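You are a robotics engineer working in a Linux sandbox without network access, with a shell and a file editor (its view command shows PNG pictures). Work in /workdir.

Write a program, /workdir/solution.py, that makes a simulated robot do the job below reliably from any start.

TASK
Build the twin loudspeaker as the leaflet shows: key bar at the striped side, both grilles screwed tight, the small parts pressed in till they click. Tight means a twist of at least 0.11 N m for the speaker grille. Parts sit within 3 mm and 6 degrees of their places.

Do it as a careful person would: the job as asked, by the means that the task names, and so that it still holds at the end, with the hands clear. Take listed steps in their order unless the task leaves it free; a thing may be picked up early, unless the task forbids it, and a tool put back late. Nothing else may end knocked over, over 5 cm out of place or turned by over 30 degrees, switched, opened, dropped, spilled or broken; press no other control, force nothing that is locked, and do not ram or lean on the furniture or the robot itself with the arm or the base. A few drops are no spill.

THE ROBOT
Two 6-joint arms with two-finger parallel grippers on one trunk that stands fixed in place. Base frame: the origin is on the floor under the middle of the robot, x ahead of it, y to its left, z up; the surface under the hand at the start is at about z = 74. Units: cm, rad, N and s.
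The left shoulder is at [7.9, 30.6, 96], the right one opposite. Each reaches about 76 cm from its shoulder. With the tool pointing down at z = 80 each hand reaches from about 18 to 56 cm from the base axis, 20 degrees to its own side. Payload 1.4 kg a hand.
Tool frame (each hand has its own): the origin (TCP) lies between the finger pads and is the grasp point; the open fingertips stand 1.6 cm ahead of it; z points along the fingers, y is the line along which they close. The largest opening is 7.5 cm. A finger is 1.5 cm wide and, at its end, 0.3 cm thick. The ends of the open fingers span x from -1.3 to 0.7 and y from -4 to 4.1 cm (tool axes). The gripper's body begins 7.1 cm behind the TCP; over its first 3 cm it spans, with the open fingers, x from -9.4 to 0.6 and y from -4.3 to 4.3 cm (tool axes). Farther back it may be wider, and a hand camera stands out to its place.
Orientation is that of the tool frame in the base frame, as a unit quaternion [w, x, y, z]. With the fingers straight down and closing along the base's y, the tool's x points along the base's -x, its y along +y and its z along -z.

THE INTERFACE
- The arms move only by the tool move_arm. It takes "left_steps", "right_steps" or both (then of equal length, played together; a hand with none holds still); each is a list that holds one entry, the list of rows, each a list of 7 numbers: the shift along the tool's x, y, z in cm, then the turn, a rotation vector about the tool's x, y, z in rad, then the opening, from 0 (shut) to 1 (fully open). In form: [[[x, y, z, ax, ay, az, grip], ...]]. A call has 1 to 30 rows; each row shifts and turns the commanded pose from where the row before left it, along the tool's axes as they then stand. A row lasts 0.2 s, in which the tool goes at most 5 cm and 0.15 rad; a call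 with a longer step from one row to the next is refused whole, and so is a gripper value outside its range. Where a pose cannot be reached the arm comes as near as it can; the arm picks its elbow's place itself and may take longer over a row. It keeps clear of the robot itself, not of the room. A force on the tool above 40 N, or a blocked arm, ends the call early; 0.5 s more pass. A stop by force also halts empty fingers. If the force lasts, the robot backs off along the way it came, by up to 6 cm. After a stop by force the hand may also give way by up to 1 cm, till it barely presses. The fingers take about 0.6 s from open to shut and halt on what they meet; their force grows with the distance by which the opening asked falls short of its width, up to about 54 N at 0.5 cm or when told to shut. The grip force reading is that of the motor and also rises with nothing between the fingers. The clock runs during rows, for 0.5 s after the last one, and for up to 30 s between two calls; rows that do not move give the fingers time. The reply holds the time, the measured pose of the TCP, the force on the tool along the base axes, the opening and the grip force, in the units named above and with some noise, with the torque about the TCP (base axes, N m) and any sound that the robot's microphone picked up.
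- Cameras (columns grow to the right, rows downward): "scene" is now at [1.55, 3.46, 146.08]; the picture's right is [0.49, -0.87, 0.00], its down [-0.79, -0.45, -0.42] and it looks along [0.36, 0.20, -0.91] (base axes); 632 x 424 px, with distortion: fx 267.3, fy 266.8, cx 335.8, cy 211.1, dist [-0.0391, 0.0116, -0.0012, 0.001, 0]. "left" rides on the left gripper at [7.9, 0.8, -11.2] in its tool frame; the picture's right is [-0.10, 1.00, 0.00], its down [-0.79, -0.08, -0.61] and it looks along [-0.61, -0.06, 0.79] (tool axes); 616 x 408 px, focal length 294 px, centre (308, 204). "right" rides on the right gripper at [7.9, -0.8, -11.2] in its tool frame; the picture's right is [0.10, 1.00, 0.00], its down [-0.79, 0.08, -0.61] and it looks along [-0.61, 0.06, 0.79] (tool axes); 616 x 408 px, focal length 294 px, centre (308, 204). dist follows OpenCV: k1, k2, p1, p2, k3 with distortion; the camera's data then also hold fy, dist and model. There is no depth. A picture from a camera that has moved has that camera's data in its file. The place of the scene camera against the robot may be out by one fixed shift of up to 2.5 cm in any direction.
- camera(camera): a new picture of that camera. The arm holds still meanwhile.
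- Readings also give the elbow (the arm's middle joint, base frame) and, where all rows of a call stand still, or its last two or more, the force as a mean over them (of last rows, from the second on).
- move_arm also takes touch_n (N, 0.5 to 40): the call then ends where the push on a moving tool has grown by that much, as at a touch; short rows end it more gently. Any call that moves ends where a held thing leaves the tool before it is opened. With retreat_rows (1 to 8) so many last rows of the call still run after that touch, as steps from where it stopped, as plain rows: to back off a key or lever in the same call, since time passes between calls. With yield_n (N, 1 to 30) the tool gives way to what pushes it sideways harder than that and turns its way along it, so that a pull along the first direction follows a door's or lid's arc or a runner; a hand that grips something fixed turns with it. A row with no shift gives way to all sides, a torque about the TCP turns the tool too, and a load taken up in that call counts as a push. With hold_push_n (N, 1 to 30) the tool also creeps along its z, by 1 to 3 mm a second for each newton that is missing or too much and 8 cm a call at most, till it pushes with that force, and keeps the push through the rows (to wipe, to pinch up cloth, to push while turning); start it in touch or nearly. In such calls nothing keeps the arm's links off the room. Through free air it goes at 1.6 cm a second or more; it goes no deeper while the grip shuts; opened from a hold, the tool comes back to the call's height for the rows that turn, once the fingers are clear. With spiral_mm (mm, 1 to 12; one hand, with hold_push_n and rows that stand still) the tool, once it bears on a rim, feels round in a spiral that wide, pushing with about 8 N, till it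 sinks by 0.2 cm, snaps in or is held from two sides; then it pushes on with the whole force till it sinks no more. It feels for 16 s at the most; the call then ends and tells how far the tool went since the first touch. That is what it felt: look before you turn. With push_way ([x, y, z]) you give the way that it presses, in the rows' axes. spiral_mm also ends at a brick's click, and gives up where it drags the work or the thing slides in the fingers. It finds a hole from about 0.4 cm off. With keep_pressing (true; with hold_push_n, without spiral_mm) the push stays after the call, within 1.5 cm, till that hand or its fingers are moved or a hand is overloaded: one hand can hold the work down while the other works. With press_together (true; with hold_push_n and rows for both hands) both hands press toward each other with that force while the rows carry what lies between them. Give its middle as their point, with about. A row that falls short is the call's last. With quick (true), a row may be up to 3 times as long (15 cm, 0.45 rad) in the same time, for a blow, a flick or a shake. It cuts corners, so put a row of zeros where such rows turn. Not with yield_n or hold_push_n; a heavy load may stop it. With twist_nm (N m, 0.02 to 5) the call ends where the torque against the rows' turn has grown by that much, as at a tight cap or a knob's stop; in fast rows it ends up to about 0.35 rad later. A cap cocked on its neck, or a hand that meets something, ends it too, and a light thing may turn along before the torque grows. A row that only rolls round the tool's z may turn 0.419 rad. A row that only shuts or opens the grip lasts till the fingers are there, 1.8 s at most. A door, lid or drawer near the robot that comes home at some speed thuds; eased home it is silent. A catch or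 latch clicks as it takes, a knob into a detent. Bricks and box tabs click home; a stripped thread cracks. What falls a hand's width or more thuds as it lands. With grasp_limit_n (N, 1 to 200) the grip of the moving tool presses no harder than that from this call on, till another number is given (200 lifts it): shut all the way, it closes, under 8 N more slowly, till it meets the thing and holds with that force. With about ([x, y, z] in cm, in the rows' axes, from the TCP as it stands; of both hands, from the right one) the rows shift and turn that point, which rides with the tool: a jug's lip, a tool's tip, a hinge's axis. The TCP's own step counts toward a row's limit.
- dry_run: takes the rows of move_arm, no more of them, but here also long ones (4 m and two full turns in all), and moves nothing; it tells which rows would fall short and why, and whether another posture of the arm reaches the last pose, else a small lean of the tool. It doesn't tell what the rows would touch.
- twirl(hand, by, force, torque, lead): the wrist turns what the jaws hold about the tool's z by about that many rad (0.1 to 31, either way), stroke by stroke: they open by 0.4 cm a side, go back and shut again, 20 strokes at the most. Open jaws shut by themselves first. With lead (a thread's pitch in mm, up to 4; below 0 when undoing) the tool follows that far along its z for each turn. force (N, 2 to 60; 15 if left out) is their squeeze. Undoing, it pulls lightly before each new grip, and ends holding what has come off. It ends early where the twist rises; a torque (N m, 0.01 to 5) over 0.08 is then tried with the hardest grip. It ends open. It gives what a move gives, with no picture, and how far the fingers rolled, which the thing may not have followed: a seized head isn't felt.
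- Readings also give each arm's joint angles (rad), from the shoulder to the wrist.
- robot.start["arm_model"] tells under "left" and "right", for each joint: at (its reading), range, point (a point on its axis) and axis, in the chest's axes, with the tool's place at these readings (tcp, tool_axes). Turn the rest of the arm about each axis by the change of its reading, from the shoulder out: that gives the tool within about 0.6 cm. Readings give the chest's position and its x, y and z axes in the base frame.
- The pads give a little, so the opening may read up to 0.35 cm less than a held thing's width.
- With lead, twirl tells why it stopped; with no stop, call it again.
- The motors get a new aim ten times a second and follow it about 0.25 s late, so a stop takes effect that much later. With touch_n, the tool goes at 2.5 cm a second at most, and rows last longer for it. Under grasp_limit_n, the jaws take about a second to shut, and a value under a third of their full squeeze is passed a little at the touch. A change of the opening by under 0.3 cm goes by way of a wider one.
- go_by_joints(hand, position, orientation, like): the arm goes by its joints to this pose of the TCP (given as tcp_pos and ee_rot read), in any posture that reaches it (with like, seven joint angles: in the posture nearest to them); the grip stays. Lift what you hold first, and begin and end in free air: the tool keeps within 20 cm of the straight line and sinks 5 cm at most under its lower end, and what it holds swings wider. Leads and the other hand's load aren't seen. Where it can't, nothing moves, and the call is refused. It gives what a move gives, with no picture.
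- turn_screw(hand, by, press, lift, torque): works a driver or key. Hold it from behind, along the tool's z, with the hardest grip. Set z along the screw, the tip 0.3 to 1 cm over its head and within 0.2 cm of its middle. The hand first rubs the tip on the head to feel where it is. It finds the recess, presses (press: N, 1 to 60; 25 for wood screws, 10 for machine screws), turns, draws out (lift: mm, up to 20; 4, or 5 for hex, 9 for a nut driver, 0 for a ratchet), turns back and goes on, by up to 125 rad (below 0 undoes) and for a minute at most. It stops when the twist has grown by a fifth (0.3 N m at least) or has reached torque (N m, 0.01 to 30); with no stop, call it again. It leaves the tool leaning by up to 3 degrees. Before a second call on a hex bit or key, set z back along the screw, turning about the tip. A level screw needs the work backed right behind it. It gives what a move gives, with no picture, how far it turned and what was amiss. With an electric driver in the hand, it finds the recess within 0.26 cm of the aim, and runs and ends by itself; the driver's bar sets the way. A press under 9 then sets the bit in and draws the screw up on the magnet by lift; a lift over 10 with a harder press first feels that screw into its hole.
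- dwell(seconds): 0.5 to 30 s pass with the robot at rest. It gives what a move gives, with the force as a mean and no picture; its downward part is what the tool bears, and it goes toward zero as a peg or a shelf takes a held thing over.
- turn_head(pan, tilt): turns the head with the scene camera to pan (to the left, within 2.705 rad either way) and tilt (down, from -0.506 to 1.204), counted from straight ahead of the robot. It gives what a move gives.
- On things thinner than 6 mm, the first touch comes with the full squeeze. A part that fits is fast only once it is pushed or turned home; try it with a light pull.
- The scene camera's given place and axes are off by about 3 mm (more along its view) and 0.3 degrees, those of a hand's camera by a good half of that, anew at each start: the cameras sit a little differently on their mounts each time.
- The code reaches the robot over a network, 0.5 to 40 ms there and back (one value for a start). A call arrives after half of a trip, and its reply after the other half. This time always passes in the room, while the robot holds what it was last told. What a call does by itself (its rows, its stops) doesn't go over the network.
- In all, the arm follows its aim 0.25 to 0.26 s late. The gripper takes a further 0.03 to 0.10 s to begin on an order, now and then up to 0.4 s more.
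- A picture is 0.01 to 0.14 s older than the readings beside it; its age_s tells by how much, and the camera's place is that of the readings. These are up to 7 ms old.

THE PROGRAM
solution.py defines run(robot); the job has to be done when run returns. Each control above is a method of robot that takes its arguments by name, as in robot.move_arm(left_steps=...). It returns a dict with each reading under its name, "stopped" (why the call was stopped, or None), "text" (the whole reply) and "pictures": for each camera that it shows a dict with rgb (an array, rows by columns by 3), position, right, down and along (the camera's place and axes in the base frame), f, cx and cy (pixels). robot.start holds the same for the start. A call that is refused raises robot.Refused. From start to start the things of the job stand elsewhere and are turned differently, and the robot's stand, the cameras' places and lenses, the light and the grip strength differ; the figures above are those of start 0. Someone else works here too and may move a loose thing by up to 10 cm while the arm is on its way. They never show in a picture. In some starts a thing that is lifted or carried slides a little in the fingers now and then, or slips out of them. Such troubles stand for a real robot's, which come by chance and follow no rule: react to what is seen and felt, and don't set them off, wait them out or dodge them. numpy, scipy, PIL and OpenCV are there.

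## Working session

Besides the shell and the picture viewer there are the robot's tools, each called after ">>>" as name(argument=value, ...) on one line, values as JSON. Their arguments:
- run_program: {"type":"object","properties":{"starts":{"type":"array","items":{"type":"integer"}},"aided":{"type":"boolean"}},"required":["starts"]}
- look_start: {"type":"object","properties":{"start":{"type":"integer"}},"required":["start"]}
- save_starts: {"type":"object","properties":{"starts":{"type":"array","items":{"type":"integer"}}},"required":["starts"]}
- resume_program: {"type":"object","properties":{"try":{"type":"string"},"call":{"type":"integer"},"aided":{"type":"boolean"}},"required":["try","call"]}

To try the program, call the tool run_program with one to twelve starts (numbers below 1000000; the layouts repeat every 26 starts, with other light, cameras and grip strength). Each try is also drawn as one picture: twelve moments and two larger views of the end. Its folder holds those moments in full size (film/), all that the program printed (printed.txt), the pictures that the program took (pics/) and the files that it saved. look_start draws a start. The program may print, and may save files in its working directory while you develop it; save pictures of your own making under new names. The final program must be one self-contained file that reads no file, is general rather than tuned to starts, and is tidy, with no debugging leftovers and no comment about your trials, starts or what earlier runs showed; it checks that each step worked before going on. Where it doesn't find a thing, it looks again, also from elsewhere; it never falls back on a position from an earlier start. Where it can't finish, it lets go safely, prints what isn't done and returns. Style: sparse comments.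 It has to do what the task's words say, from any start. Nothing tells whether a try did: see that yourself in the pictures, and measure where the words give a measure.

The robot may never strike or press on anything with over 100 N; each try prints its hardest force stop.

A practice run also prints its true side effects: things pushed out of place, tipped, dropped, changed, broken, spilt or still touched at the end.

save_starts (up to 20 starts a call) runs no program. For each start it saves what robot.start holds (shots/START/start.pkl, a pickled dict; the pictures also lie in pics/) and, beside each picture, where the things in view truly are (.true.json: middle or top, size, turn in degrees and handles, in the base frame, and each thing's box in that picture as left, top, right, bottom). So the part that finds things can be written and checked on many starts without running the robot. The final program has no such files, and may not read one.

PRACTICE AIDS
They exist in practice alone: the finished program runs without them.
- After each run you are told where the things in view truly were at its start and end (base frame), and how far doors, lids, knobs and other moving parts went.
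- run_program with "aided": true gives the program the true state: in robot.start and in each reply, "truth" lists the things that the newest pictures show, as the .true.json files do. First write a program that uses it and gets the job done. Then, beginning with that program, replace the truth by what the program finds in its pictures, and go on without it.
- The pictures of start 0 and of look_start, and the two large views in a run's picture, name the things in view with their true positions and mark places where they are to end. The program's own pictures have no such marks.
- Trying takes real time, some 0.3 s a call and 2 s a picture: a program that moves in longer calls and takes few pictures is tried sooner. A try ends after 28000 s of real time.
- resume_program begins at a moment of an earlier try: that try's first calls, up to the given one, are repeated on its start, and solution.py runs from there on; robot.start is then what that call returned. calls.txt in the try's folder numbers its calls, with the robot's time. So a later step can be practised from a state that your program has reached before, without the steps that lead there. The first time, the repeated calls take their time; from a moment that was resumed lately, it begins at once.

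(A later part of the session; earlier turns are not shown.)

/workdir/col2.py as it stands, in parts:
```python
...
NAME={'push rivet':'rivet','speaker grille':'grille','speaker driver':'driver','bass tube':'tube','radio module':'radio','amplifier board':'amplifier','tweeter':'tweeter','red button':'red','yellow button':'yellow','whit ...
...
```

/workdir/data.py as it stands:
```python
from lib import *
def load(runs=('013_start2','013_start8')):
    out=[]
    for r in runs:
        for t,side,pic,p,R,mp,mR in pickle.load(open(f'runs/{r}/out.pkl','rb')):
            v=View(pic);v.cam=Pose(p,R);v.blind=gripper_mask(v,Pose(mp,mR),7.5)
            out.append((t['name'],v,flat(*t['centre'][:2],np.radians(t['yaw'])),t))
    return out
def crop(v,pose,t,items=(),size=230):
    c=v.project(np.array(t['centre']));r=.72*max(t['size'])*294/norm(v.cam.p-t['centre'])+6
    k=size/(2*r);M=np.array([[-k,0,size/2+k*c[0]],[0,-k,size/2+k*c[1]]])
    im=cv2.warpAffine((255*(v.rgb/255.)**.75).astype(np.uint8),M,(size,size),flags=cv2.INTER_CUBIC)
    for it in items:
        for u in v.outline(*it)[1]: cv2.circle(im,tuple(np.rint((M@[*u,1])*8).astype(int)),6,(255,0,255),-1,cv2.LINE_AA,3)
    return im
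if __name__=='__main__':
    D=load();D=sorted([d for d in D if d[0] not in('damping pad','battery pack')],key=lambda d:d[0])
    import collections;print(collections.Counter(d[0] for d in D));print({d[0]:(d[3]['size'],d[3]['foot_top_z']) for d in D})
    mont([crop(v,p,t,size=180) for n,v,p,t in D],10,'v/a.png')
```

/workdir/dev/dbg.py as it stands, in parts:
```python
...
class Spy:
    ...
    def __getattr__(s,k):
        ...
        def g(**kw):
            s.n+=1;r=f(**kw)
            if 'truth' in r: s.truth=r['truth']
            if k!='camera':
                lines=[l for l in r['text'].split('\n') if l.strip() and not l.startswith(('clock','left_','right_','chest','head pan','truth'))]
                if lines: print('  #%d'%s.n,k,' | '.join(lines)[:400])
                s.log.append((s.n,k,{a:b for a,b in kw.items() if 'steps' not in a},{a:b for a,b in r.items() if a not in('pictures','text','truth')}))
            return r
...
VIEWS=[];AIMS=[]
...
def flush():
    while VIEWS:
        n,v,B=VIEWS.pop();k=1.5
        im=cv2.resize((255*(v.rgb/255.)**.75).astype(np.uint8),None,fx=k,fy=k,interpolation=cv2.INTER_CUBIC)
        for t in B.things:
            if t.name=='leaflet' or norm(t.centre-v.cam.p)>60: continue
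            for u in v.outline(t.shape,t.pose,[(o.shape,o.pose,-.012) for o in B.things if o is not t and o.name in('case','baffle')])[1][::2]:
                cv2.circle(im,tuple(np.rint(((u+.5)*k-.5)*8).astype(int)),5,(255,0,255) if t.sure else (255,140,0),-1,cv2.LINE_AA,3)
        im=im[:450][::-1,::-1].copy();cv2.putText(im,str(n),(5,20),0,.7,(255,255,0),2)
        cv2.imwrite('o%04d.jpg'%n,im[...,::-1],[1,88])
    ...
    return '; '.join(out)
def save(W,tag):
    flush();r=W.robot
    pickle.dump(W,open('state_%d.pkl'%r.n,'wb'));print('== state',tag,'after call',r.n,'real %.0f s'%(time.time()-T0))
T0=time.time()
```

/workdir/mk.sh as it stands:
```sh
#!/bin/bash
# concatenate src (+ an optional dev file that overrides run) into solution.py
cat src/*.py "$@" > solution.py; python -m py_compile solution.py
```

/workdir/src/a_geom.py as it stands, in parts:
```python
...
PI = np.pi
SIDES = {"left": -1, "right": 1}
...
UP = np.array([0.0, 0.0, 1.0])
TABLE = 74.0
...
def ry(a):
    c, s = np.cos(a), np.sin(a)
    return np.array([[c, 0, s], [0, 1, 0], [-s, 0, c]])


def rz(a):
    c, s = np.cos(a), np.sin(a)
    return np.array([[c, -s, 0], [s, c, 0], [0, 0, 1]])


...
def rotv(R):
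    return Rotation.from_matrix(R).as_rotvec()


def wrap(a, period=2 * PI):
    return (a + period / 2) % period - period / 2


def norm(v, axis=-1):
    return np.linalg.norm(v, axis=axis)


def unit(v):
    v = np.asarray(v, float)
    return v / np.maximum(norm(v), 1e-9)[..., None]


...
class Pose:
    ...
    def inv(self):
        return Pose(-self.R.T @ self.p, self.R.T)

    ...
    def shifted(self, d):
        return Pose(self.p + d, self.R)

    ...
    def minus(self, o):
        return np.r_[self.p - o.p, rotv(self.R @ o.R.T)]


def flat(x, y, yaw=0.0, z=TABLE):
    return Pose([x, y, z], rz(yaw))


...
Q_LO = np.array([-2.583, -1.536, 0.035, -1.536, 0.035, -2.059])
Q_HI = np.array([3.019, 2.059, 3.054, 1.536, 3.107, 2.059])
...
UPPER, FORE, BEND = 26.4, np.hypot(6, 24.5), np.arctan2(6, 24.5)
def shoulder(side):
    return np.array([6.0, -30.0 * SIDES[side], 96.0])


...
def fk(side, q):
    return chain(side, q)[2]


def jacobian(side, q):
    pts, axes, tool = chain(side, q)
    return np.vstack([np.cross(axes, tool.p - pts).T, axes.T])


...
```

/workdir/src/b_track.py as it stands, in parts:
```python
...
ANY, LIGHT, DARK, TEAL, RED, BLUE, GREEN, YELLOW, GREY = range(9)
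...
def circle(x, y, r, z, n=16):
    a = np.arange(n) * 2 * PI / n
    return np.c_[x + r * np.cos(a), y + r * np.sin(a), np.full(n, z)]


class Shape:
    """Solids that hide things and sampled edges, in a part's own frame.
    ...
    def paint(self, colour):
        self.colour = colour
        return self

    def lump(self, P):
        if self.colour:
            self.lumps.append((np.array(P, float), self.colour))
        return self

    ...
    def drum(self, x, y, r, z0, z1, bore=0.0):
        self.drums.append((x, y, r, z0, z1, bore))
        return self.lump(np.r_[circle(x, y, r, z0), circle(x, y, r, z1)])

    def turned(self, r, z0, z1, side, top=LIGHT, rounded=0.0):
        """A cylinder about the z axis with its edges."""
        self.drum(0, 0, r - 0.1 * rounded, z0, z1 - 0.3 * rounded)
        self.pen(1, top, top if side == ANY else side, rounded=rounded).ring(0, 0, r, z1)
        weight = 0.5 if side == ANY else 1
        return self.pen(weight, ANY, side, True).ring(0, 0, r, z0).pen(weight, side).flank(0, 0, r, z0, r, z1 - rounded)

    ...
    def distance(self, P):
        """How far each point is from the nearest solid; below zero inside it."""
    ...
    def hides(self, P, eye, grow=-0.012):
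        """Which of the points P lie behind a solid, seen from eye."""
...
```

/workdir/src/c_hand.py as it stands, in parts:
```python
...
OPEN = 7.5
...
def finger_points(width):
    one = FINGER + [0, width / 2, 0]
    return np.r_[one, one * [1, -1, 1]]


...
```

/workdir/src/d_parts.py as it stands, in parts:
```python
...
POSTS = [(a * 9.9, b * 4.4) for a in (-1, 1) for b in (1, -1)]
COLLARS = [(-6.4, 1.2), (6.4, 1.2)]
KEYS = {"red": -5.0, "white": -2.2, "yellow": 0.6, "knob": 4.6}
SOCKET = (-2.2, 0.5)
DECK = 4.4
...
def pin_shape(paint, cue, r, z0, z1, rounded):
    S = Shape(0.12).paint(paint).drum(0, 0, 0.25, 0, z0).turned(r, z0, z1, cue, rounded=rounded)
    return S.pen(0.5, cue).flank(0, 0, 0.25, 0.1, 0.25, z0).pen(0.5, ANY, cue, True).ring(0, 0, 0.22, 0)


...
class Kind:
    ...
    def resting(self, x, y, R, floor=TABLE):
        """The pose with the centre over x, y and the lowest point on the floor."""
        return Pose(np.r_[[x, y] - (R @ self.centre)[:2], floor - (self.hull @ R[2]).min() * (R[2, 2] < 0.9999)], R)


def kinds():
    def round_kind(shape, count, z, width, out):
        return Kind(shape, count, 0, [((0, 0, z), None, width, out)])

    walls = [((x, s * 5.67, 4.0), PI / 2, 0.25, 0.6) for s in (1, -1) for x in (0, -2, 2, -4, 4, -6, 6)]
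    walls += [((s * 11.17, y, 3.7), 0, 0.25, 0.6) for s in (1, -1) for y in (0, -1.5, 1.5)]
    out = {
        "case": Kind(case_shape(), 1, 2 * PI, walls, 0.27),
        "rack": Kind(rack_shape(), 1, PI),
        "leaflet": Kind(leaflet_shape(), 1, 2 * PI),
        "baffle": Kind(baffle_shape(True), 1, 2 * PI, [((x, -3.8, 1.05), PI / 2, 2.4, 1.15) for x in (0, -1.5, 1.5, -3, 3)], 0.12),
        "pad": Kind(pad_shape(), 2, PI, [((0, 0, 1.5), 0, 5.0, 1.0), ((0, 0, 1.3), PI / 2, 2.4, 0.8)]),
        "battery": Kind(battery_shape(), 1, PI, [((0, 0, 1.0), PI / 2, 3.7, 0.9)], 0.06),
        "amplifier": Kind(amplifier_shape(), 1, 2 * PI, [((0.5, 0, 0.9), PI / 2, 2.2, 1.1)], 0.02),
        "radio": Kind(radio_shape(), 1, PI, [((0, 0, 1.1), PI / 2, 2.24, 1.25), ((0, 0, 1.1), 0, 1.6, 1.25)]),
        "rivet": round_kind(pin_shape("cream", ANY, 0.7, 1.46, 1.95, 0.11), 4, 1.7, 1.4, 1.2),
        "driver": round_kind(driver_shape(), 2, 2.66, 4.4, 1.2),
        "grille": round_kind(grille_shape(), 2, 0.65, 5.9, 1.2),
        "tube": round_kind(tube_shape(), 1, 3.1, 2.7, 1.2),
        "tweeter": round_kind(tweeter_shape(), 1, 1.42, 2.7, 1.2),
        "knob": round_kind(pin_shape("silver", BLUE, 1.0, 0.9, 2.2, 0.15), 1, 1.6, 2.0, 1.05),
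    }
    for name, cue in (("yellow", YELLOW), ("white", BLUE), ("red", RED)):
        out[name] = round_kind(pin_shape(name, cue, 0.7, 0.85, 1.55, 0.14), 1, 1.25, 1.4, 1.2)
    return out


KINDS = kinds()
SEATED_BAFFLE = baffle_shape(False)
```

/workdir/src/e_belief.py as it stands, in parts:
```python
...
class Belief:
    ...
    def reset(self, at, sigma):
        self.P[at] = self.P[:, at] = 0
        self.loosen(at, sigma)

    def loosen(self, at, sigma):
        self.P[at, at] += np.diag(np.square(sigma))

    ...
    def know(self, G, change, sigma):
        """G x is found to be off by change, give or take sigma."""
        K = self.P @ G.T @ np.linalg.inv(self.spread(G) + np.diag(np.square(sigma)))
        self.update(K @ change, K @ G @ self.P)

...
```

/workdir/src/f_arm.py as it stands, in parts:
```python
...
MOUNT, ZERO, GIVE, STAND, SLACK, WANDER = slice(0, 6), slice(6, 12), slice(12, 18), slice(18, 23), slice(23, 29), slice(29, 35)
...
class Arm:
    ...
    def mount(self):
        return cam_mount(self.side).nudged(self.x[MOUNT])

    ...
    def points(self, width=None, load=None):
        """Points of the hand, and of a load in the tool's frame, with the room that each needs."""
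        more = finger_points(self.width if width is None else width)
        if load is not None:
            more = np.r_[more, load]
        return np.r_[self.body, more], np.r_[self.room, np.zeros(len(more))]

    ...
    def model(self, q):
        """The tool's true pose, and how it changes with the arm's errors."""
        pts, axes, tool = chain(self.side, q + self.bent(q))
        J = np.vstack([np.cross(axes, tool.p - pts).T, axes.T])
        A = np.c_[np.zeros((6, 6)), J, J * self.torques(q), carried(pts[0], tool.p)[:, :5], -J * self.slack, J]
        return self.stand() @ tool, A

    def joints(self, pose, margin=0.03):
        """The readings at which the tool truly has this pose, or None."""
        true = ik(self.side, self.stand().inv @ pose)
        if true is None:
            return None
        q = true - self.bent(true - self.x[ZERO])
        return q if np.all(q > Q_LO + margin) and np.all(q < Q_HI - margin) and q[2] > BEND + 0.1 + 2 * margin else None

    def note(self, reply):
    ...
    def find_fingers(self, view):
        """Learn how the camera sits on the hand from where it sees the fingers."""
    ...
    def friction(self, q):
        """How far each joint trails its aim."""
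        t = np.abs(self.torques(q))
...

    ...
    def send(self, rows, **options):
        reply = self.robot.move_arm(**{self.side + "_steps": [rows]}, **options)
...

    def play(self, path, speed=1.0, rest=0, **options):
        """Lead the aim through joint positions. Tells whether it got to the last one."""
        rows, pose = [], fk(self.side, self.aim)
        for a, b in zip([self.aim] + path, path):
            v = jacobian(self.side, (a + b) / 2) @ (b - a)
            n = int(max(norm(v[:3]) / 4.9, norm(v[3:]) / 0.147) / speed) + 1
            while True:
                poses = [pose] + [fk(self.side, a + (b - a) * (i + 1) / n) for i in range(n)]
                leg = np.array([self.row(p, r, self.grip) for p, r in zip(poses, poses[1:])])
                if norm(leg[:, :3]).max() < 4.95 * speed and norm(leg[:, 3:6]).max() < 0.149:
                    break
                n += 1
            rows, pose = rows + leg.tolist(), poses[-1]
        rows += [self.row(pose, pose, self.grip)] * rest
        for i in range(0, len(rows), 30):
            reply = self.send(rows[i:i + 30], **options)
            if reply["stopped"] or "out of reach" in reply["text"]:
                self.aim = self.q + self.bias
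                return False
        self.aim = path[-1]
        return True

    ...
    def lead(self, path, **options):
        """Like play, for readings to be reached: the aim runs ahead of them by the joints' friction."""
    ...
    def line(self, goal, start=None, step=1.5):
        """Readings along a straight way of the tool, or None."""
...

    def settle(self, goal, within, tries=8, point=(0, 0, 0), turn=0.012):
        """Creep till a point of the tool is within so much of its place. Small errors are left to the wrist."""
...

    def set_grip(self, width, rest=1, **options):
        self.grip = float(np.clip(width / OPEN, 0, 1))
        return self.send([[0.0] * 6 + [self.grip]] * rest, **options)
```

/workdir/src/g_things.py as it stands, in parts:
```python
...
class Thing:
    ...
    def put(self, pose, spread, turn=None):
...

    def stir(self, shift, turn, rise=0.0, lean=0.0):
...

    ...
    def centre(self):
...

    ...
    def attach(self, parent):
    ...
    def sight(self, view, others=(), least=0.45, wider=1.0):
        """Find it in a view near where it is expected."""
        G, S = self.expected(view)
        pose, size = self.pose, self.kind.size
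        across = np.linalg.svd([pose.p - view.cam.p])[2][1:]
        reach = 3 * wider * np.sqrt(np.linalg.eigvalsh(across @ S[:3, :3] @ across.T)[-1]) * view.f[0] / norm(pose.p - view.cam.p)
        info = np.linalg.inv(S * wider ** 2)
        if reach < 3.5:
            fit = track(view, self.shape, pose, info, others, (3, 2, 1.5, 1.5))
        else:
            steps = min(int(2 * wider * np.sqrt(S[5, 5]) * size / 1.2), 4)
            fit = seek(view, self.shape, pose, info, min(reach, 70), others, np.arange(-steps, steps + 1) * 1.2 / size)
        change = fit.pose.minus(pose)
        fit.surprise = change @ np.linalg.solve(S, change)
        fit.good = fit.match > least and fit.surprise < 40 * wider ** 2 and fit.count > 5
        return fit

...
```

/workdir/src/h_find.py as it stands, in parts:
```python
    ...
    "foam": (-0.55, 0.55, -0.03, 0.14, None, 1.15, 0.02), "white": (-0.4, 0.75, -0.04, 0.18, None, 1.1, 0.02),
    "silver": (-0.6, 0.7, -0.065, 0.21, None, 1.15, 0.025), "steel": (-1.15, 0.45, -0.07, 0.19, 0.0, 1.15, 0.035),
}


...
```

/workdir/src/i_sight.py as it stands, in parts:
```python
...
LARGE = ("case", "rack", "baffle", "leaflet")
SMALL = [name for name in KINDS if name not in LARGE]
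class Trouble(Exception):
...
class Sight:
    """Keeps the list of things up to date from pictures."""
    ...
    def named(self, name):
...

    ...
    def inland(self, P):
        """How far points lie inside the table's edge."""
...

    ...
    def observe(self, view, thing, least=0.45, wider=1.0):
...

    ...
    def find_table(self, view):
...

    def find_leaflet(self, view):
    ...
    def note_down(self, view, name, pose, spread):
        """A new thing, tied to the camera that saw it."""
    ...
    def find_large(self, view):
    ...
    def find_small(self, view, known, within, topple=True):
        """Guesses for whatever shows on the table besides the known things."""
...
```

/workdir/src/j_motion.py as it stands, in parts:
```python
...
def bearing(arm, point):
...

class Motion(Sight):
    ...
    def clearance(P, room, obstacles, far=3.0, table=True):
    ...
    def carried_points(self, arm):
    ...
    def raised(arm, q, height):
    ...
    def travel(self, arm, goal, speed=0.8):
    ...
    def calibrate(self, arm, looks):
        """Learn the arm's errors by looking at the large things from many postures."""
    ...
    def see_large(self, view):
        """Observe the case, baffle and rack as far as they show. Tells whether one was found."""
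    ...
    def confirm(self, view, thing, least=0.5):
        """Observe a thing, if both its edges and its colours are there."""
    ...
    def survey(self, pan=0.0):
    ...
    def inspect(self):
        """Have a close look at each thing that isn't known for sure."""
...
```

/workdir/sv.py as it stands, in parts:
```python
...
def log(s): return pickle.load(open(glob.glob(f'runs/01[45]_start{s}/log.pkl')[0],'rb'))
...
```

View /workdir/v/a.png

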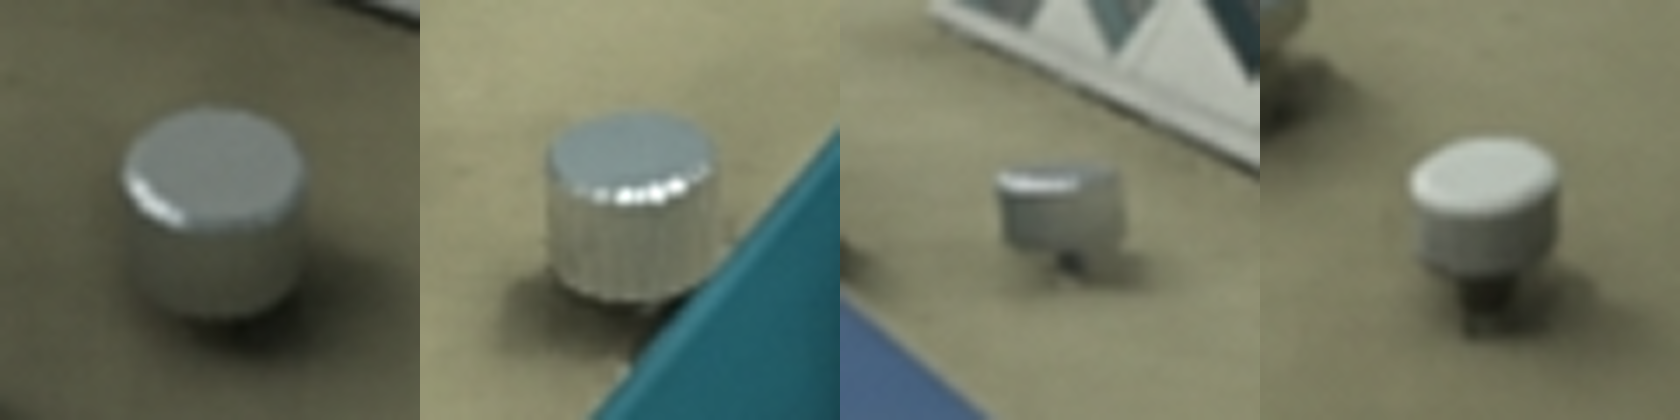

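```bash
cd /workdir; cat > src/k_plan.py <<'E'


# ---------------------------------------------------------------- choosing grips and places

TURNS = (0, 0.3, -0.3, 0.6, -0.6, 0.9, -0.9, 1.2, -1.2, 1.5, -1.5, 1.85, -1.85)
PITCHES = (0.17, 0.0, 0.32, -0.2, 0.46, 0.58, 0.7, 0.8, 0.9, 0.97, -0.4, -0.55)


class Seat:
    """Where a part belongs on its host, how deep it goes in and how much play it has there."""

    def __init__(self, name, host, at, depth, play, click=False, yaw=0.0):
        self.name, self.host, self.local = name, host, flat(*at[:2], yaw, at[2])
        self.depth, self.play, self.click, self.thing = depth, play, click, None

    @property
    def pose(self):
        return self.host.pose @ self.local


class Grip:
    """A way to hold a thing: the tool's pose, the middle of the grip and the way it closes, in the thing's frame."""

    def __init__(self, arm, tool, point, width, cost):
        self.arm, self.tool, self.point, self.width, self.cost = arm, tool, np.array(point, float), width, cost
        self.opening = None


class Place:
    """Where a held thing is to go, how far short of it the fingers let it come, and how wide they may open there."""

    def __init__(self, pose, cost, short, opening):
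        self.pose, self.cost, self.short, self.opening = pose, cost, short, opening


def heading(R):
    return np.arctan2(-R[0, 1], R[1, 1])


def pitch_of(R):
    return np.arctan2(-R[2, 0], -R[2, 2])


class Planner(Motion):
    @staticmethod
    def strain(arm, pose):
        """What it costs to work with the tool at this pose; infinite if it can't be done."""
        q = arm.joints(pose, 0.04)
        if q is None or arm.joints(pose.shifted(3 * UP), 0.01) is None:
            return np.inf
        margin = np.minimum(q - Q_LO, Q_HI - q)
        pitch = pitch_of(pose.R)
        return 4 * np.maximum(0.2 - margin, 0).sum() + 2 * max(0.65 + BEND - q[2], 0) + 0.12 * abs(q[5]) \
            + 0.3 * abs(q[4] - PI / 2) + abs(pitch - 0.15) + 2 * max(pitch - 0.5, 0) + max(-pitch, 0)

    def hand_gap(self, arm, pose, width, obstacles, table=True):
        pts, room = arm.points(width)
        gap = self.clearance(pose(pts), room, obstacles, 1.5, False)
        return min(gap, (pose(pts)[:, 2] - room).min() - TABLE + 0.2) if table else gap

    def grips(self, thing, arms=None):
        """All grips that an arm can reach, the best first. Whether they are free is left to vet."""
        pose, out = thing.pose, []
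        for rank, (point, closing, width, reach) in enumerate(thing.kind.grips):
            spot = pose(point)
            for arm in arms or self.arms:
                azimuth, far = bearing(arm, spot)
                if closing is None and abs(pose.R[2, 2]) > 0.97:
                    ways = [rz(azimuth + turn)[:, 1] for turn in TURNS]
                else:
                    y = unit(np.cross(UP, pose.R[:, 2])) if closing is None else pose.R @ rz(closing)[:, 0]
                    ways = [y, -y] if abs(y[2]) < 0.75 else []
                for y in ways * int(far < 77):
                    z = unit(y * y[2] - UP)
                    for pitch in PITCHES:
                        R = np.c_[np.cross(y, z), y, z] @ ry(-pitch)
                        tool = Pose(spot - R @ [0.05 + 0.25 * np.sin(pitch), 0, reach], R)
                        tool.p[2] += max(TABLE + 0.14 - tool(finger_points(width))[:, 2].min(), 0)
                        cost = self.strain(arm, tool) + 0.1 * rank + thing.kind.mass * 1.5 * norm((spot - thing.centre)[:2])
                        if cost < np.inf:
                            out.append(Grip(arm, pose.inv @ tool, point, width, cost))
        return sorted(out, key=lambda g: g.cost)

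    def vet(self, thing, grip, obstacles):
        """Find how wide the fingers may open on their way to a grip."""
        arm, tool = grip.arm, thing.pose @ grip.tool
        for rise in np.arange(0, 0.4, 0.05):
            if thing.shape.distance(grip.tool(finger_points(grip.width + 0.5)) + rise * thing.pose.R[2]).min() > 0.1:
                break
        else:
            return False
        tool = tool.shifted(rise * UP)
        for penalty, extra in ((0, 1.8), (0.2, 1.2), (0.7, 0.7), (1.5, 0.4)):
            opening = min(grip.width + extra, OPEN)
            gap = min(self.hand_gap(arm, tool.shifted(h * UP), w, obstacles)
                      for h, w in ((0, opening), (0, grip.width), (1.5, opening), (3, opening)))
            if gap > 0.2 and thing.shape.distance(thing.pose.inv(tool(finger_points(opening)))).min() > 0.09:
                view = self.hiding(tool.shifted(2 * UP)(arm.mount.p), thing.centre, thing)
                grip.tool, grip.opening = thing.pose.inv @ tool, opening
                grip.cost += penalty + 2 * max(0.3 - gap, 0) + 3 * view + max(0.8 - opening + grip.width, 0)
                return True
        return False

    def hiding(self, eye, point, but=None):
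        """The share of a spot that things hide from eye."""
        rim = point + circle(0, 0, 0.8, 0, 6)
        return np.any([t.shape.hides(t.pose.inv(rim), t.pose.inv(eye), 0.1) for t in self.things
                       if t is not but and norm(t.centre - point) < 18 + t.kind.radius] + [np.zeros(6)], 0).mean()

    def place(self, grip, pose, obstacles, short=0.0, limit=np.inf):
        """Whether the grip can bring its thing to within short above this pose."""
        arm, tool = grip.arm, pose @ grip.tool
        cost = self.strain(arm, tool)
        if cost >= limit or abs(pitch_of(tool.R) - 0.2) > 0.8:
            return None
        for rise in np.arange(0, short + 0.01, 0.1):
            for penalty, extra in ((0, 1.0), (0.4, 0.5)):
                opening = min(grip.width + extra, OPEN)
                if all(self.hand_gap(arm, tool.shifted((rise + h) * UP), w, obstacles) > (0.04 if h == 0 else 0.12)
                       for h, w in ((0, opening), (0, grip.width), (0.5, opening), (2, opening))):
                    return Place(pose, cost + penalty + rise, rise, opening)
        return None

    def seatings(self, grip, seat, obstacles, limit=np.inf):
        """The best way to bring a thing to its seat with this grip, or None."""
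        pose, period = seat.pose, KINDS[seat.name].period
        first = bearing(grip.arm, pose.p)[0] - heading(pose.R @ grip.tool.R)
        best = None
        for turn in np.arange(0, 6.28, period) if period else first + np.array(TURNS):
            found = self.place(grip, pose @ Pose(R=rz(turn)), obstacles, seat.depth * 0.6 if seat.click else 0.6, limit)
            if found:
                ahead = pose.inv((found.pose @ grip.tool)([-2.5, 0, 0]))
                found.cost += 0.15 * (seat.host.shape.distance(seat.local(ahead * [1, 1, 0])[None])[0] > 1.5)
                if found.cost < limit:
                    best, limit = found, found.cost
        return best

    def choose(self, thing, finish, arms=None):
        """The cheapest grip and place, where finish gives the place for a grip."""
        obstacles, best = self.obstacles(thing), (np.inf, None, None)
        for grip in self.grips(thing, arms):
            grip.cost += 0.2 * (grip.arm not in self.unparked)
            if grip.cost < best[0] and self.vet(thing, grip, obstacles):
                place = finish(grip, obstacles, best[0] - grip.cost)
                if place and grip.cost + place.cost < best[0]:
                    best = grip.cost + place.cost, grip, place
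        return best

    def room_at(self, points, but):
        """How far each point of the table is from everything on it."""
        P = np.c_[points, np.full(len(points), TABLE + 0.3)]
        out = self.inland(P) + 2
        for t in self.things:
            if t is not but and t.parent is None:
                gap = t.shape.distance(t.pose.inv(P)) if t.name in LARGE else norm((P - t.centre)[:, :2]) - t.kind.radius
                out = np.minimum(out, gap - 2.0 * (t.name in ("case", "leaflet")))
        return out

    def spots(self, thing, toward, keep_off=None):
        """Free spots of the table within easy reach, with their costs, the best first."""
        grid = np.stack(np.meshgrid(np.arange(22, 58, 2.0), np.arange(-56, 57, 2.0)), -1).reshape(-1, 2)
        room = self.room_at(grid, thing) - thing.kind.radius
        if keep_off is not None:
            room = np.minimum(room, KINDS["case"].shape.distance(keep_off.inv(np.c_[grid, grid[:, 0] * 0 + TABLE + 0.3]))
                              - thing.kind.radius - 2)
        far = np.array([norm(grid - shoulder(arm.side)[:2]) for arm in toward]).min(0)
        cost = 0.12 * np.maximum(far - 43, 0) + 0.1 * np.maximum(30 - far, 0) + 0.25 * np.maximum(6 - room, 0) \
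            + 0.01 * norm(grid - thing.centre[:2])
        return [(cost[i], grid[i]) for i in np.argsort(cost) if room[i] > 1.5 and far[i] < 56]

    def stagings(self, thing, grip, spots, rests, obstacles, limit):
        """The best way to put a thing down at one of the spots, lying in one of these ways."""
        best, tried = None, 0
        for cost, spot in spots:
            azimuth, far = bearing(grip.arm, np.r_[spot, 0])
            if cost >= limit or tried > 25:
                break
            if far < 66:
                tried += 1
                for extra, R in rests:
                    for turn in TURNS[:7]:
                        pose = thing.kind.resting(*spot, rz(azimuth + turn - heading(R @ grip.tool.R)) @ R)
                        found = self.place(grip, pose, obstacles, 0.1, limit - cost - extra)
                        if found and found.cost + cost + extra < limit:
                            best = found
                            limit = best.cost = found.cost + cost + extra
        return best

    def bench_spots(self, case):
        """Poses for the case in good reach of the arms, with what stands in their way, the best first."""
        out, pose = [], case.pose
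        others = [t for t in self.things if t is not case and t.parent is None]
        skins = [t.pose(t.kind.skin if t.name in LARGE else t.kind.centre[None]) for t in others]
        marks = np.array([(*p, 0) for p in COLLARS + POSTS])
        corners = np.array([(x, y, 0) for x in (-11.3, 11.3) for y in (-5.8, 5.8)])
        bases = np.array([shoulder(side)[:2] for side in SIDES])
        P = np.concatenate(skins)
        starts = np.cumsum([0] + [len(s) for s in skins])[:-1]
        size = np.array([0 if t.name in LARGE else t.kind.radius for t in others])
        fixed = np.array([t.name in ("rack", "leaflet") for t in others])
        dear = np.array([9.0 if t.name == "baffle" else 4.0 if t.kind.size < 3.5 else 2.5 for t in others])
        poses = [flat(x, y, pose.yaw + turn) for x in np.arange(24, 48, 2.0) for y in np.arange(-24, 25, 2.0)
                 for turn in np.radians(np.arange(-90, 91, 15))]
        for at in poses + [pose]:
            far = norm(at(marks)[:, None, :2] - bases)
            if far[:2].min(1).max() > 45.5 or far.min() < 24 or self.inland(at(corners)).min() < 0.5 or at(corners)[:, 0].min() < 19:
                continue
            gap = np.minimum.reduceat(norm(np.maximum(np.abs(at.inv(P)[:, :2]) - [11.3, 5.8], 0)), starts) - size
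            blocked = (gap < 1.2) & (at is not pose)
            if not (blocked & fixed).any():
                cost = dear[blocked].sum() + 0.6 * (np.maximum(3.5 - gap, 0) * ~blocked * ~fixed).sum() \
                    + 0.2 * np.maximum(far.max(0) - 48, 0).sum() + 1.5 * (at is not pose) + 0.5 * abs(wrap(at.yaw - pose.yaw)) \
                    + 0.5 * max(far[:2].min(1).max() - 42, 0)
                out.append((cost, at, [t for t, b in zip(others, blocked) if b]))
        return sorted(out, key=lambda o: o[0])
E
cat > src/l_handle.py <<'E'


# ---------------------------------------------------------------- picking, placing and pressing

class Lost(Exception):
    """A thing isn't where it was thought to be."""


class Handler(Planner):
    def move_to(self, arm, pose, speed=0.5, **options):
        path = arm.line(pose)
        if path is None:
            raise Trouble("out of reach")
        return arm.lead(path, speed=speed, **options)

    def rise(self, arm, height=2.5):
        arm.lead([self.raised(arm, arm.q, h) for h in np.linspace(0, height, 4)[1:]], speed=0.4)

    def pick(self, thing, grip):
        arm = grip.arm
        arm.grip = grip.opening / OPEN
        self.travel(arm, (thing.pose @ grip.tool).shifted(3 * UP))
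        view = arm.view()
        self.see_large(view)
        if not (self.confirm(view, thing) if thing.name in SMALL else self.observe(view, thing).good):
            raise Lost(thing)
        point = grip.tool.inv(grip.point)
        slack = (grip.opening - grip.width) / 2
        if slack < 0.55:
            high = (thing.pose @ grip.tool).shifted(1.2 * UP)
            self.move_to(arm, high)
            arm.settle(high, np.array([0.4 * slack, 0.4 * slack, 0.3]), point=point, turn=0.03)
        self.move_to(arm, (thing.pose @ grip.tool).shifted(0.35 * UP))
        within = 0.07 if thing.kind.size < 4 else 0.12
        for again in range(3):
            arm.settle(thing.pose @ grip.tool, np.full(3, within), point=point, turn=0.03)
            if again < 2:
                self.observe(arm.view(), thing)
                if np.abs(arm.tool(point) - thing.pose(grip.point)).max() < 1.3 * within:
                    break
        print("  grip miss", grip.tool.inv.R @ thing.pose.R.T @ (arm.tool(point) - thing.pose(grip.point)) * 10)
        arm.set_grip(0, 6, grasp_limit_n=50 if thing.kind.mass > 0.1 else 25)
        print("  width", arm.width, "of", grip.width, arm.reply[arm.side + "_gripper_force"])
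        if not -0.4 < arm.width - grip.width < 0.3 or arm.width < 0.1:
            arm.set_grip(grip.opening, 3)
            self.rise(arm)
            raise Lost(thing)
        self.take_hold(thing, grip)

    def take_hold(self, thing, grip):
        """The pads have centred the thing and squared it."""
        arm = grip.arm
        thing.attach(arm)
        arm.held, arm.load = thing, thing.kind.mass
        self.belief.loosen(thing.at, [0.04, 0.15, 0.03, 0.03, 0.015, 0.03 * bool(thing.kind.period)])
        local, way = thing.local, grip.tool.R[:, 1]
        rows = [np.r_[0, 1, 0, np.cross(local.R @ grip.point, [0, 1, 0])]]
        miss = [-local(grip.point)[1]]
        for axis in [UP] + [np.cross(UP, way)] * bool(thing.kind.period):
            rows.append(np.r_[0, 0, 0, np.cross(local.R @ axis, [0, 1, 0])])
            miss.append(-(local.R @ axis)[1])
        self.belief.know(self.belief.rows((thing.at, np.array(rows))), np.array(miss), [0.02, 0.015, 0.01][:len(rows)])

    def let_go(self, arm, opening, host=None):
        thing = arm.held
        arm.set_grip(opening, 3)
        thing.attach(host)
        arm.held, arm.load = None, 0.0

    def check_hold(self, arm, grip):
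        if arm.width < min(grip.width - 0.45, 0.75 * grip.width) or arm.width < 0.1:
            thing, arm.held, arm.load = arm.held, None, 0.0
            thing.attach(None)
            raise Lost(thing)

    def look_held(self, arm, host=None):
        """One view of the held thing and of where it goes."""
        view = arm.view()
        if host is not None:
            fit = self.observe(view, host)
            print("   host", fit, "%.0f" % getattr(fit, "surprise", -1), end="")
        else:
            self.see_large(view)
        fit = self.observe(view, arm.held, 0.4)
        print("   held", fit, "%.0f" % fit.surprise, arm.held.local.p, np.degrees(rotv(arm.held.pose.R)))
        return view

    def carry(self, grip, goal, height, host=None):
        """Bring the held thing to a height over its goal, and look."""
        arm, thing = grip.arm, grip.arm.held
        self.rise(arm, 1.5)
        self.belief.loosen(thing.at, [0.03, 0.005, 0.03, 0.005, 0.03, 0.005])
        self.check_hold(arm, grip)
        obstacles = self.obstacles()
        pts, room = self.carried_points(arm)
        tool = goal @ thing.local.inv
        while height < 8 and self.clearance(tool.shifted(height * UP)(pts), room, obstacles) < 0.9:
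            height += 0.5
        self.travel(arm, arm.model(self.raised(arm, arm.joints(tool, 0.0), height))[0])
        self.check_hold(arm, grip)
        self.look_held(arm, host)

    def set_down(self, grip, place):
        arm, thing = grip.arm, grip.arm.held
        self.carry(grip, place.pose, 2.0)
        tool = place.pose @ thing.local.inv
        foot = thing.local(thing.kind.centre * [1, 1, 0])
        self.move_to(arm, tool.shifted(0.5 * UP))
        arm.settle(tool.shifted(0.3 * UP), np.array([0.4, 0.4, 0.1]), point=foot, turn=0.015)
        self.move_to(arm, arm.tool.shifted(-0.42 * UP), 0.1)
        self.let_go(arm, place.opening)
        pose = thing.pose
        thing.put(thing.kind.resting(*thing.centre[:2], rz(wrap(heading(pose.R @ grip.tool.R) - heading(place.pose.R @ grip.tool.R))) @ place.pose.R), 0.3)
        self.rise(arm)
        view = arm.view()
        if not (self.confirm(view, thing) if thing.name in SMALL else self.observe(view, thing).good):
            raise Lost(thing)

    def insert(self, grip, place, seat):
        arm, thing, host = grip.arm, grip.arm.held, seat.host
        local = host.pose.inv @ place.pose

        def goal(height):
            return (host.pose @ local @ thing.local.inv).shifted(height * UP)

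        self.carry(grip, place.pose, seat.depth + 1.5, host)
        fine = np.array([0.6 * seat.play, 0.6 * seat.play, 0.12]).clip(0.03, 0.12)
        turn = np.clip(seat.play / thing.kind.radius, 0.005, 0.02)
        self.move_to(arm, goal(seat.depth + 0.6))
        for again in range(4):
            arm.settle(goal(seat.depth + 0.3), fine, point=thing.local.p, turn=turn)
            if again < 3:
                self.look_held(arm, host)
                miss = thing.pose.minus(host.pose @ local)
                print("  miss", miss[:3] * 10, np.degrees(miss[3:]), self.robot.n)
                if norm(miss[:2]) < 1.5 * fine[0] and norm(miss[3:]) < 1.5 * turn:
                    break
        self.move_to(arm, goal(max(seat.depth - 0.5, place.short)), 0.1)
        self.report(thing, host.pose @ local, "lowered")
        if seat.play < 0.08:
            arm.push(10, spiral_mm=3)
            self.report(thing, host.pose @ local, "pushed")
        else:
            self.move_to(arm, goal(place.short - 0.15), 0.15)
            self.report(thing, host.pose @ local, "down")
        self.look_held(arm, host)
        self.report(thing, host.pose @ local, "seen")
        self.let_go(arm, place.opening, host)
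        thing.local = local
        self.belief.reset(thing.at, [0.15, 0.15, 0.3, 0.04, 0.04, 0.04 * bool(thing.kind.period) + 0.001])
        if thing.name == "baffle":
            thing.shape = SEATED_BAFFLE
        self.rise(arm)
        view = arm.view()
        host.stir(0.1, 0.01)
        print("   after", self.observe(view, host), self.observe(view, thing))
        self.report(thing, host.pose @ local, "left")
        thing.fitted, seat.thing = True, thing

    def report(self, thing, pose, tag):
        miss = thing.pose.minus(pose)
        print("  ", tag, miss[:3] * 10, np.degrees(miss[3:]), self.robot.n)
E
python - <<'E'
import re
p='/workdir/src/f_arm.py';s=open(p).read()
s=s.replace('''    def set_grip(self''','''    def push(self, force, rest=5, **options):
        """Press straight down with so many newtons."""
        step = np.linalg.solve(self.model(self.q)[1][:, ZERO], np.r_[-UP, 0, 0, 0])
        way = unit(fk(self.side, self.aim).R.T @ (jacobian(self.side, self.q) @ step)[:3])
        reply = self.send([[0.0] * 6 + [self.grip]] * rest, hold_push_n=force, push_way=way.tolist(), **options)
        self.aim = self.q + self.bias + np.clip(step / np.radians(0.5), -1, 1) * self.friction(self.q)
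        return reply

    def set_grip(self''')
open(p,'w').write(s)
p='/workdir/src/d_parts.py';s=open(p).read()
s=s.replace('''    S = Shape(0.12).paint(paint).drum(0, 0, 0.25, 0, z0).turned(r, z0, z1, cue, rounded=rounded)
''','''    S = Shape(0.12).paint("dim").drum(0, 0, 0.25, 0, z0)
    S.paint(paint if paint != "silver" else "mirror").turned(r, z0, z1, cue, rounded=rounded)
    if paint == "silver":
        S.paint(paint).lump(circle(0, 0, r, z1))
''')
s=s.replace('pin_shape("silver", BLUE, 1.0, 0.9, 2.2, 0.15), 1, 1.6, 2.0, 1.05','pin_shape("silver", ANY, 1.0, 0.85, 2.15, 0.12), 1, 1.6, 2.0, 1.05')
open(p,'w').write(s)
p='/workdir/src/h_find.py';s=open(p).read()
s=s.replace('''(-1.15, 0.45, -0.07, 0.19, 0.0, 1.15, 0.035),
''','''(-1.15, 0.45, -0.07, 0.19, 0.0, 1.15, 0.035),
    "mirror": (-0.9, 0.45, -0.07, 0.19, 0.0, 1.15, 0.035), "dim": (-1.6, 0.2, -0.03, 0.1, 0.0, 1.5, 0.3),
''')
open(p,'w').write(s)
p='/workdir/dev/dbg.py';s=open(p).read()
s=s.replace("('clock','left_','right_','chest','head pan','truth'))]","('clock','left_','right_','chest','head pan','truth')) and 'joints allow' not in l]")
s=s.replace("""        n,v,B=VIEWS.pop();k=1.5
""","""        n,v,B=VIEWS.pop();k=1.5
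        pickle.dump(dict(cam=(v.cam.p,v.cam.R),blind=np.packbits(v.blind),rgb=cv2.imencode('.png',v.rgb)[1],f=v.f,c=v.c,dist=v.dist,side=getattr(v.owner,'side','head'),
            things=[(t.name,t.pose.p,t.pose.R,t.sure,t.fitted,isinstance(t.parent,Arm)) for t in B.things]),open('v%04d.pkl'%n,'wb'))
""")
s=s.replace("if o is not t and o.name in('case','baffle')]","if o is not t and o.name in('case','baffle') and norm(o.centre-t.centre)<25]").replace("norm(t.centre-v.cam.p)>60","norm(t.centre-v.cam.p)>42")
s=s.replace("""def save(W,tag):
    flush();r=W.robot
    pickle.dump(W,open('state_%d.pkl'%r.n,'wb'));print('== state',tag,'after call',r.n,'real %.0f s'%(time.time()-T0))
""","""import io
class Pk(pickle.Pickler):
    def persistent_id(s,o):
        if isinstance(o,Spy): return ('robot',)
        if isinstance(o,Kind): return ('kind',[k for k in KINDS if KINDS[k] is o][0])
        if isinstance(o,Shape): return ('seated',) if o is SEATED_BAFFLE else ('shape',[k for k in KINDS if KINDS[k].shape is o][0])
        if isinstance(o,type) and o.__name__ in globals() and globals()[o.__name__] is o and o.__module__ not in('scipy.spatial.transform._rotation',): return ('class',o.__name__)
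        if isinstance(o,dict) and 'pictures' in o: return ('reply',{k:v for k,v in o.items() if k not in('pictures','truth')})
def load(path,robot):
    class Up(pickle.Unpickler):
        def persistent_load(s,p):
            return robot if p[0]=='robot' else KINDS[p[1]] if p[0]=='kind' else SEATED_BAFFLE if p[0]=='seated' else KINDS[p[1]].shape if p[0]=='shape' else globals()[p[1]] if p[0]=='class' else p[1]
    robot.n=int(path.split('_')[-1][:-4]);return Up(open(path,'rb')).load()
def save(W,tag):
    flush();r=W.robot
    Pk(open('state_%d.pkl'%r.n,'wb')).dump(W);print('== state',tag,'after call',r.n,'real %.0f s, cpu %.0f'%(time.time()-T0,time.process_time()))
""")
open(p,'w').write(s)
E
cat > src/m_job.py <<'E'


# ---------------------------------------------------------------- the job

FLOOR = 0.42


class Job(Handler):
    def seats(self):
        """The leaflet's steps, one after the other."""
        case, baffle = self.named("case")[0], self.named("baffle")[0]
        board = self.named("amplifier")[0]
        out = [Seat("pad", case, (x, 3.8, FLOOR), 0.9, 0.2) for x in (-5, 5)]
        out += [Seat("battery", case, (-4.8, -1.4, FLOOR), 0.9, 0.18), Seat("amplifier", case, (4.8, -1.4, 0.85), 0.6, 0.06),
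                Seat("radio", board, (*SOCKET, 0.17), 0.66, 0.03, True), Seat("baffle", case, (0, 0, DECK), 0.6, 0.11)]
        out += [Seat("rivet", baffle, (*p, 0.5 - 1.46), 1.46, 0.05, True) for p in POSTS]
        out += [Seat("driver", baffle, (*c, 0.5 - 2.31), 0.9, 0.11) for c in COLLARS]
        out += [Seat("grille", baffle, (*c, 0.5), 0.42, 0.08) for c in COLLARS]
        out += [Seat("tube", baffle, (0, -0.5, 0.5 - 2.8), 2.8, 0.05, True), Seat("tweeter", baffle, (0, 3.3, 0.5 - 1.11), 1.11, 0.05, True)]
        return out + [Seat(name, baffle, (KEYS[name], -3.8, 1.4 - 0.85), 0.85, 0.05, True) for name in ("knob", "yellow", "white", "red")]

    def stage(self, thing, toward, keep_off=None):
        spots = self.spots(thing, toward, keep_off)
        cost, grip, place = self.choose(thing, lambda g, o, limit: self.stagings(thing, g, spots, [(0, np.eye(3))], o, limit))
        if grip is None:
            raise Trouble("no way to move the %s" % thing)
        print("stage", thing, grip.arm.side, "pitch %.0f" % np.degrees(pitch_of(thing.pose.R @ grip.tool.R)), place.pose.p, "cost %.1f" % cost)
        self.pick(thing, grip)
        self.set_down(grip, place)

    def bring_case(self):
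        case = self.named("case")[0]
        for cost, pose, blocking in self.bench_spots(case)[:40]:
            if norm(pose.p - case.pose.p) < 0.01:
                return
            obstacles = self.obstacles(case, *blocking)
            if self.choose(case, lambda g, o, limit: self.place(g, pose, obstacles, 0, limit))[1]:
                print("case to", pose.p, np.degrees(pose.yaw), blocking, "cost %.1f" % cost)
                for thing in blocking:
                    self.stage(thing, self.arms, pose)
                _, grip, place = self.choose(case, lambda g, o, limit: self.place(g, pose, o, 0, limit))
                self.pick(case, grip)
                return self.set_down(grip, place)
        raise Trouble("no place for the case")

    def fit(self, seat):
        for _ in range(3):
            plans = [(*self.choose(t, lambda g, o, limit: self.seatings(g, seat, o, limit)), t)
                     for t in self.named(seat.name) if not t.fitted]
            cost, grip, place, thing = min(plans, key=lambda p: p[0])
            if grip is None or cost > 6:
                self.stage(thing, [min(self.arms, key=lambda a: bearing(a, seat.pose.p)[1])])
                continue
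            print("fit", thing, grip.arm.side, "pitch %.0f" % np.degrees(pitch_of(thing.pose.R @ grip.tool.R)), "cost %.1f short %.1f" % (cost, place.short))
            self.pick(thing, grip)
            return self.insert(grip, place, seat)
E
cat > dev/t2.py <<'E'
Sight.find_small.__defaults__=(False,)
def run(robot):
    robot=Spy(robot);W=Job(robot)
    try:
        for a in W.arms: a.find_fingers(a.view(robot.start['pictures'][a.side]))
        W.survey()
        for a in W.arms[::-1]: W.calibrate(a,6)
        W.inspect();print(W.things)
        print({k:len(W.named(k))-K.count for k,K in KINDS.items() if len(W.named(k))!=K.count});save(W,'inspected')
        W.bring_case();W.plan=W.seats();save(W,'case')
        for seat in W.plan[:8]:
            W.fit(seat);save(W,seat.name)
    except Exception: traceback.print_exc()
    flush()
E
./mk.sh dev/dbg.py dev/t2.py; grep -n "def find_small" src/i_sight.py
```

```text
141:    def find_small(self, view, known, within, topple=True):
```

```bash
cd /workdir; cat f2.py; cat truths.py | head -30; ls shots shots/2 shots/2/pics; cat dev/t_survey.py
```

```text
from sv import *
from col2 import NAME
class Fake:
    def __init__(s,L): s.start=L[0][1]
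def scene(s,k=2):
    L=log(s);W=Sight(Fake(L));r=[r for tag,r in L if tag=='scene'][k]
    for a in W.arms: a.note(L[2][1])
    v=W.head.view(r['pictures']['scene']);W.find_table(v);W.find_leaflet(v);W.find_large(v)
    G=W.find_small(v,W.things,200,False)
    return L,W,v,G
def outl(im,v,name,pose,k):
    m=silhouette(v,KINDS[name],pose);m=cv2.resize(m.astype(np.uint8),None,fx=k,fy=k,interpolation=cv2.INTER_NEAREST)
    cv2.drawContours(im,cv2.findContours(m,0,1)[0],-1,(255,0,255),1);u=v.project(pose.p)*k
    cv2.putText(im,name[:4],(int(u[0])+4,int(u[1])+12),0,.4,(255,255,0),1)
if __name__=='__main__':
  ims=[]
  for s in map(int,sys.argv[1:]):
    t0=time.time();L,W,v,G=scene(s);T=alltruth(L);out=[]
    for t in T:
        c=[(norm(p.p[:2]-t['centre'][:2]),n,p) for n,p in [(g.name,g.pose) for g in G]+[(g.name,g.pose) for g in W.things]]
        d,n,p=min(c,key=lambda c:c[0]);per=KINDS[n].period
        if d>2.6 or n!=NAME[t['name']] or per and abs(wrap(p.yaw-np.radians(t['yaw']),per))>.2: out.append((NAME[t['name']],n,round(d,1),per and round(np.degrees(wrap(p.yaw-np.radians(t['yaw']),per)))))
    import collections;cn=collections.Counter([g.name for g in G]+[t.name for t in W.things])
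    print(s,'%.1fs'%(time.time()-t0),{k:cn[k]-K.count for k,K in KINDS.items() if cn[k]!=K.count},out,W.table.min(0),W.table.max(0))
    im=cv2.resize(v.rgb,None,fx=2,fy=2,interpolation=cv2.INTER_CUBIC)
    for g in G+W.things: outl(im,v,g.name,g.pose,2)
    ims.append(im[40:680,150:1100])
  mont(ims[:4],2,'v/a.png')
import json,numpy as np
def truth(s,d=None):
    out=[]
    for cam in ('scene','left','right'):
        for t in json.load(open(f'shots/{s}/pics/000_{cam}.true.json'))['things']:
            if not any(o['name']==t['name'] and o['centre']==t['centre'] for o in out): out.append(t)
    return out
if __name__=='__main__':
  for s in range(26):
    T=truth(s)
    far=sorted([(round(min(np.hypot(t['centre'][0]-6,t['centre'][1]-y) for y in (30,-30))),t['name'].split()[-1]) for t in T])[::-1][:3]
    c=[t for t in T if t['name']=='speaker case']
    print(s,len(T),c and (c[0]['centre'][:2],c[0]['yaw']),[(t['name'],t['tilt'],t['centre'][2]) for t in T if t.get('tilt',0)>2 ],far)
  print(set(t['name'] for s in range(26) for t in truth(s)))
shots:
0
1
10
11
12
13
14
15
16
17
18
19
2
20
21
22
23
24
25
3
4
5
6
7
8
9

shots/2:
pics
start.pkl

shots/2/pics:
000_left.json
000_left.png
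000_left.true.json
000_right.json
000_right.png
000_right.true.json
000_scene.json
000_scene.png
000_scene.true.json

import pickle
def run(robot):
    B=Belief();A={s:Arm(robot,s,B) for s in SIDES};log=[]
    keep=lambda tag,r: log.append((tag,{k:v for k,v in r.items() if k!='text'}))
    keep('start',robot.start)
    for side,a in A.items():
        a.lead([np.array([-1.5,-.2,1.6,1.4,PI/2,0])]);keep('move '+side,a.reply)
    for pan in (.55,-.55,0):
        robot.turn_head(pan=pan,tilt=1.0);keep('scene',robot.camera(camera='scene'))
    for side,a in A.items():
        for az in (-.8,-.15,.5,1.0):
            az=az*SIDES[side]
            q=a.joints(Pose(shoulder(side)+[30*np.cos(az),30*np.sin(az),1],rz(az)@ry(-.1)@DOWN))
            a.lead([q]);keep('move '+side,a.reply);keep(side,robot.camera(camera=side))
        a.lead([np.array([-1.5,-.2,1.6,1.4,PI/2,0])]);keep('move '+side,a.reply)
    pickle.dump(log,open('log.pkl','wb'))
```

```bash
cd /workdir; cat > p1.py <<'E'
from sv import *
from col2 import NAME
class Fake:
    def __init__(s,L): s.start=L[0][1]
def world(s):
    L=log(s);W=Job(Fake(L));r=[r for tag,r in L if tag=='scene'][2]
    for a in W.arms: a.note(L[2][1])
    v=W.head.view(r['pictures']['scene']);W.find_table(v);W.find_leaflet(v);W.find_large(v)
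    for g in W.find_small(v,W.things,200,False): W.note_down(v,g.name,g.pose,.3)
    return W
def pick(W,t,g): W._t=t
def set_down(W,g,p): W._t.local=p.pose
def insert(W,g,p,seat):
    t=W._t;t.parent=seat.host;t.local=seat.host.pose.inv@p.pose;t.fitted=True
    print('     -> az %.0f open %.1f/%.1f  %.1fs'%(np.degrees(wrap(heading(p.pose.R@g.tool.R)-bearing(g.arm,p.pose.p)[0])),g.opening-g.width,p.opening-g.width,time.time()-T[0]));T[0]=time.time()
Job.pick,Job.set_down,Job.insert=pick,set_down,insert
T=[0]
if __name__=='__main__':
  for s in map(int,sys.argv[1:]):
    W=world(s);print('=====',s,W.named('case'),np.degrees(W.named('case')[0].pose.yaw));T[0]=time.time()
    W.bring_case();print('%.1fs'%(time.time()-T[0]));T[0]=time.time()
    for seat in W.seats():
        if any(not t.fitted for t in W.named(seat.name)):
            try: W.fit(seat)
            except Trouble as e: print('TROUBLE',seat.name,e)
E
timeout 500 python p1.py 2
```

```text
===== 2 [case at 54.2, 4.4] -90.1435013177846
case to [30. -6. 74.] -90.1435013177846 [yellow at 37.0, -9.6] cost 7.3
stage yellow at 37.0, -9.6 right pitch 10 [ 42. -44.  74.] cost 0.4
1.0s
fit pad at 36.8, 49.9 left pitch 26 cost 0.9 short 0.0
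     -> az 48 open 1.8/1.0  0.4s
fit pad at 50.4, 32.7 left pitch 26 cost 1.0 short 0.0
     -> az 56 open 1.8/1.0  0.2s
fit battery at 51.0, 24.4 left pitch 10 cost 0.3 short 0.0
     -> az -36 open 1.8/1.0  0.0s
fit amplifier at 42.4, 11.2 left pitch -0 cost 0.8 short 0.0
     -> az -29 open 1.8/1.0  0.1s
fit radio at 46.7, -36.1 right pitch 10 cost 0.2 short 0.0
     -> az 47 open 1.8/1.0  0.0s
fit baffle at 36.9, 29.2 left pitch 10 cost 1.5 short 0.0
     -> az -34 open 1.8/0.5  0.2s
fit rivet at 45.0, -19.6 right pitch 10 cost 0.3 short 0.3
     -> az 0 open 1.8/1.0  6.2s
fit rivet at 35.4, 9.2 right pitch 10 cost 0.4 short 0.4
     -> az 0 open 1.8/1.0  5.4s
fit rivet at 40.9, -16.4 right pitch 10 cost 0.4 short 0.3
     -> az 34 open 1.8/1.0  1.8s
fit rivet at 58.2, 19.2 left pitch 18 cost 0.8 short 0.5
     -> az 0 open 1.8/1.0  0.7s
fit driver at 42.0, -1.5 left pitch 10 cost 0.8 short 0.6
     -> az 0 open 1.8/1.0  21.4s
fit driver at 33.7, -39.5 right pitch 10 cost 0.8 short 0.6
     -> az 0 open 1.8/1.0  9.5s
fit grille at 41.8, -27.8 right pitch 10 cost 0.0 short 0.0
     -> az 0 open 1.6/1.0  0.2s
fit grille at 45.9, -53.7 right pitch 10 cost 0.0 short 0.0
     -> az 0 open 1.6/1.0  0.1s
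fit tube at 65.6, -45.7 right pitch 33 cost 1.9 short 0.3
     -> az 0 open 1.8/1.0  0.4s
fit tweeter at 62.3, -35.1 right pitch 26 cost 0.9 short 0.3
     -> az 0 open 1.8/1.0  0.4s
fit knob at 64.1, -8.1 right pitch 33 cost 1.7 short 0.0
     -> az 17 open 1.8/1.0  0.2s
fit yellow at 42.0, -44.0 right pitch 10 cost 0.2 short 0.2
     -> az 0 open 1.8/1.0  0.4s
fit white at 62.5, -40.9 right pitch 26 cost 0.8 short 0.2
     -> az 0 open 1.8/1.0  0.2s
fit red at 44.9, -11.1 right pitch 10 cost 0.2 short 0.2
     -> az 0 open 1.8/1.0  0.6s
```

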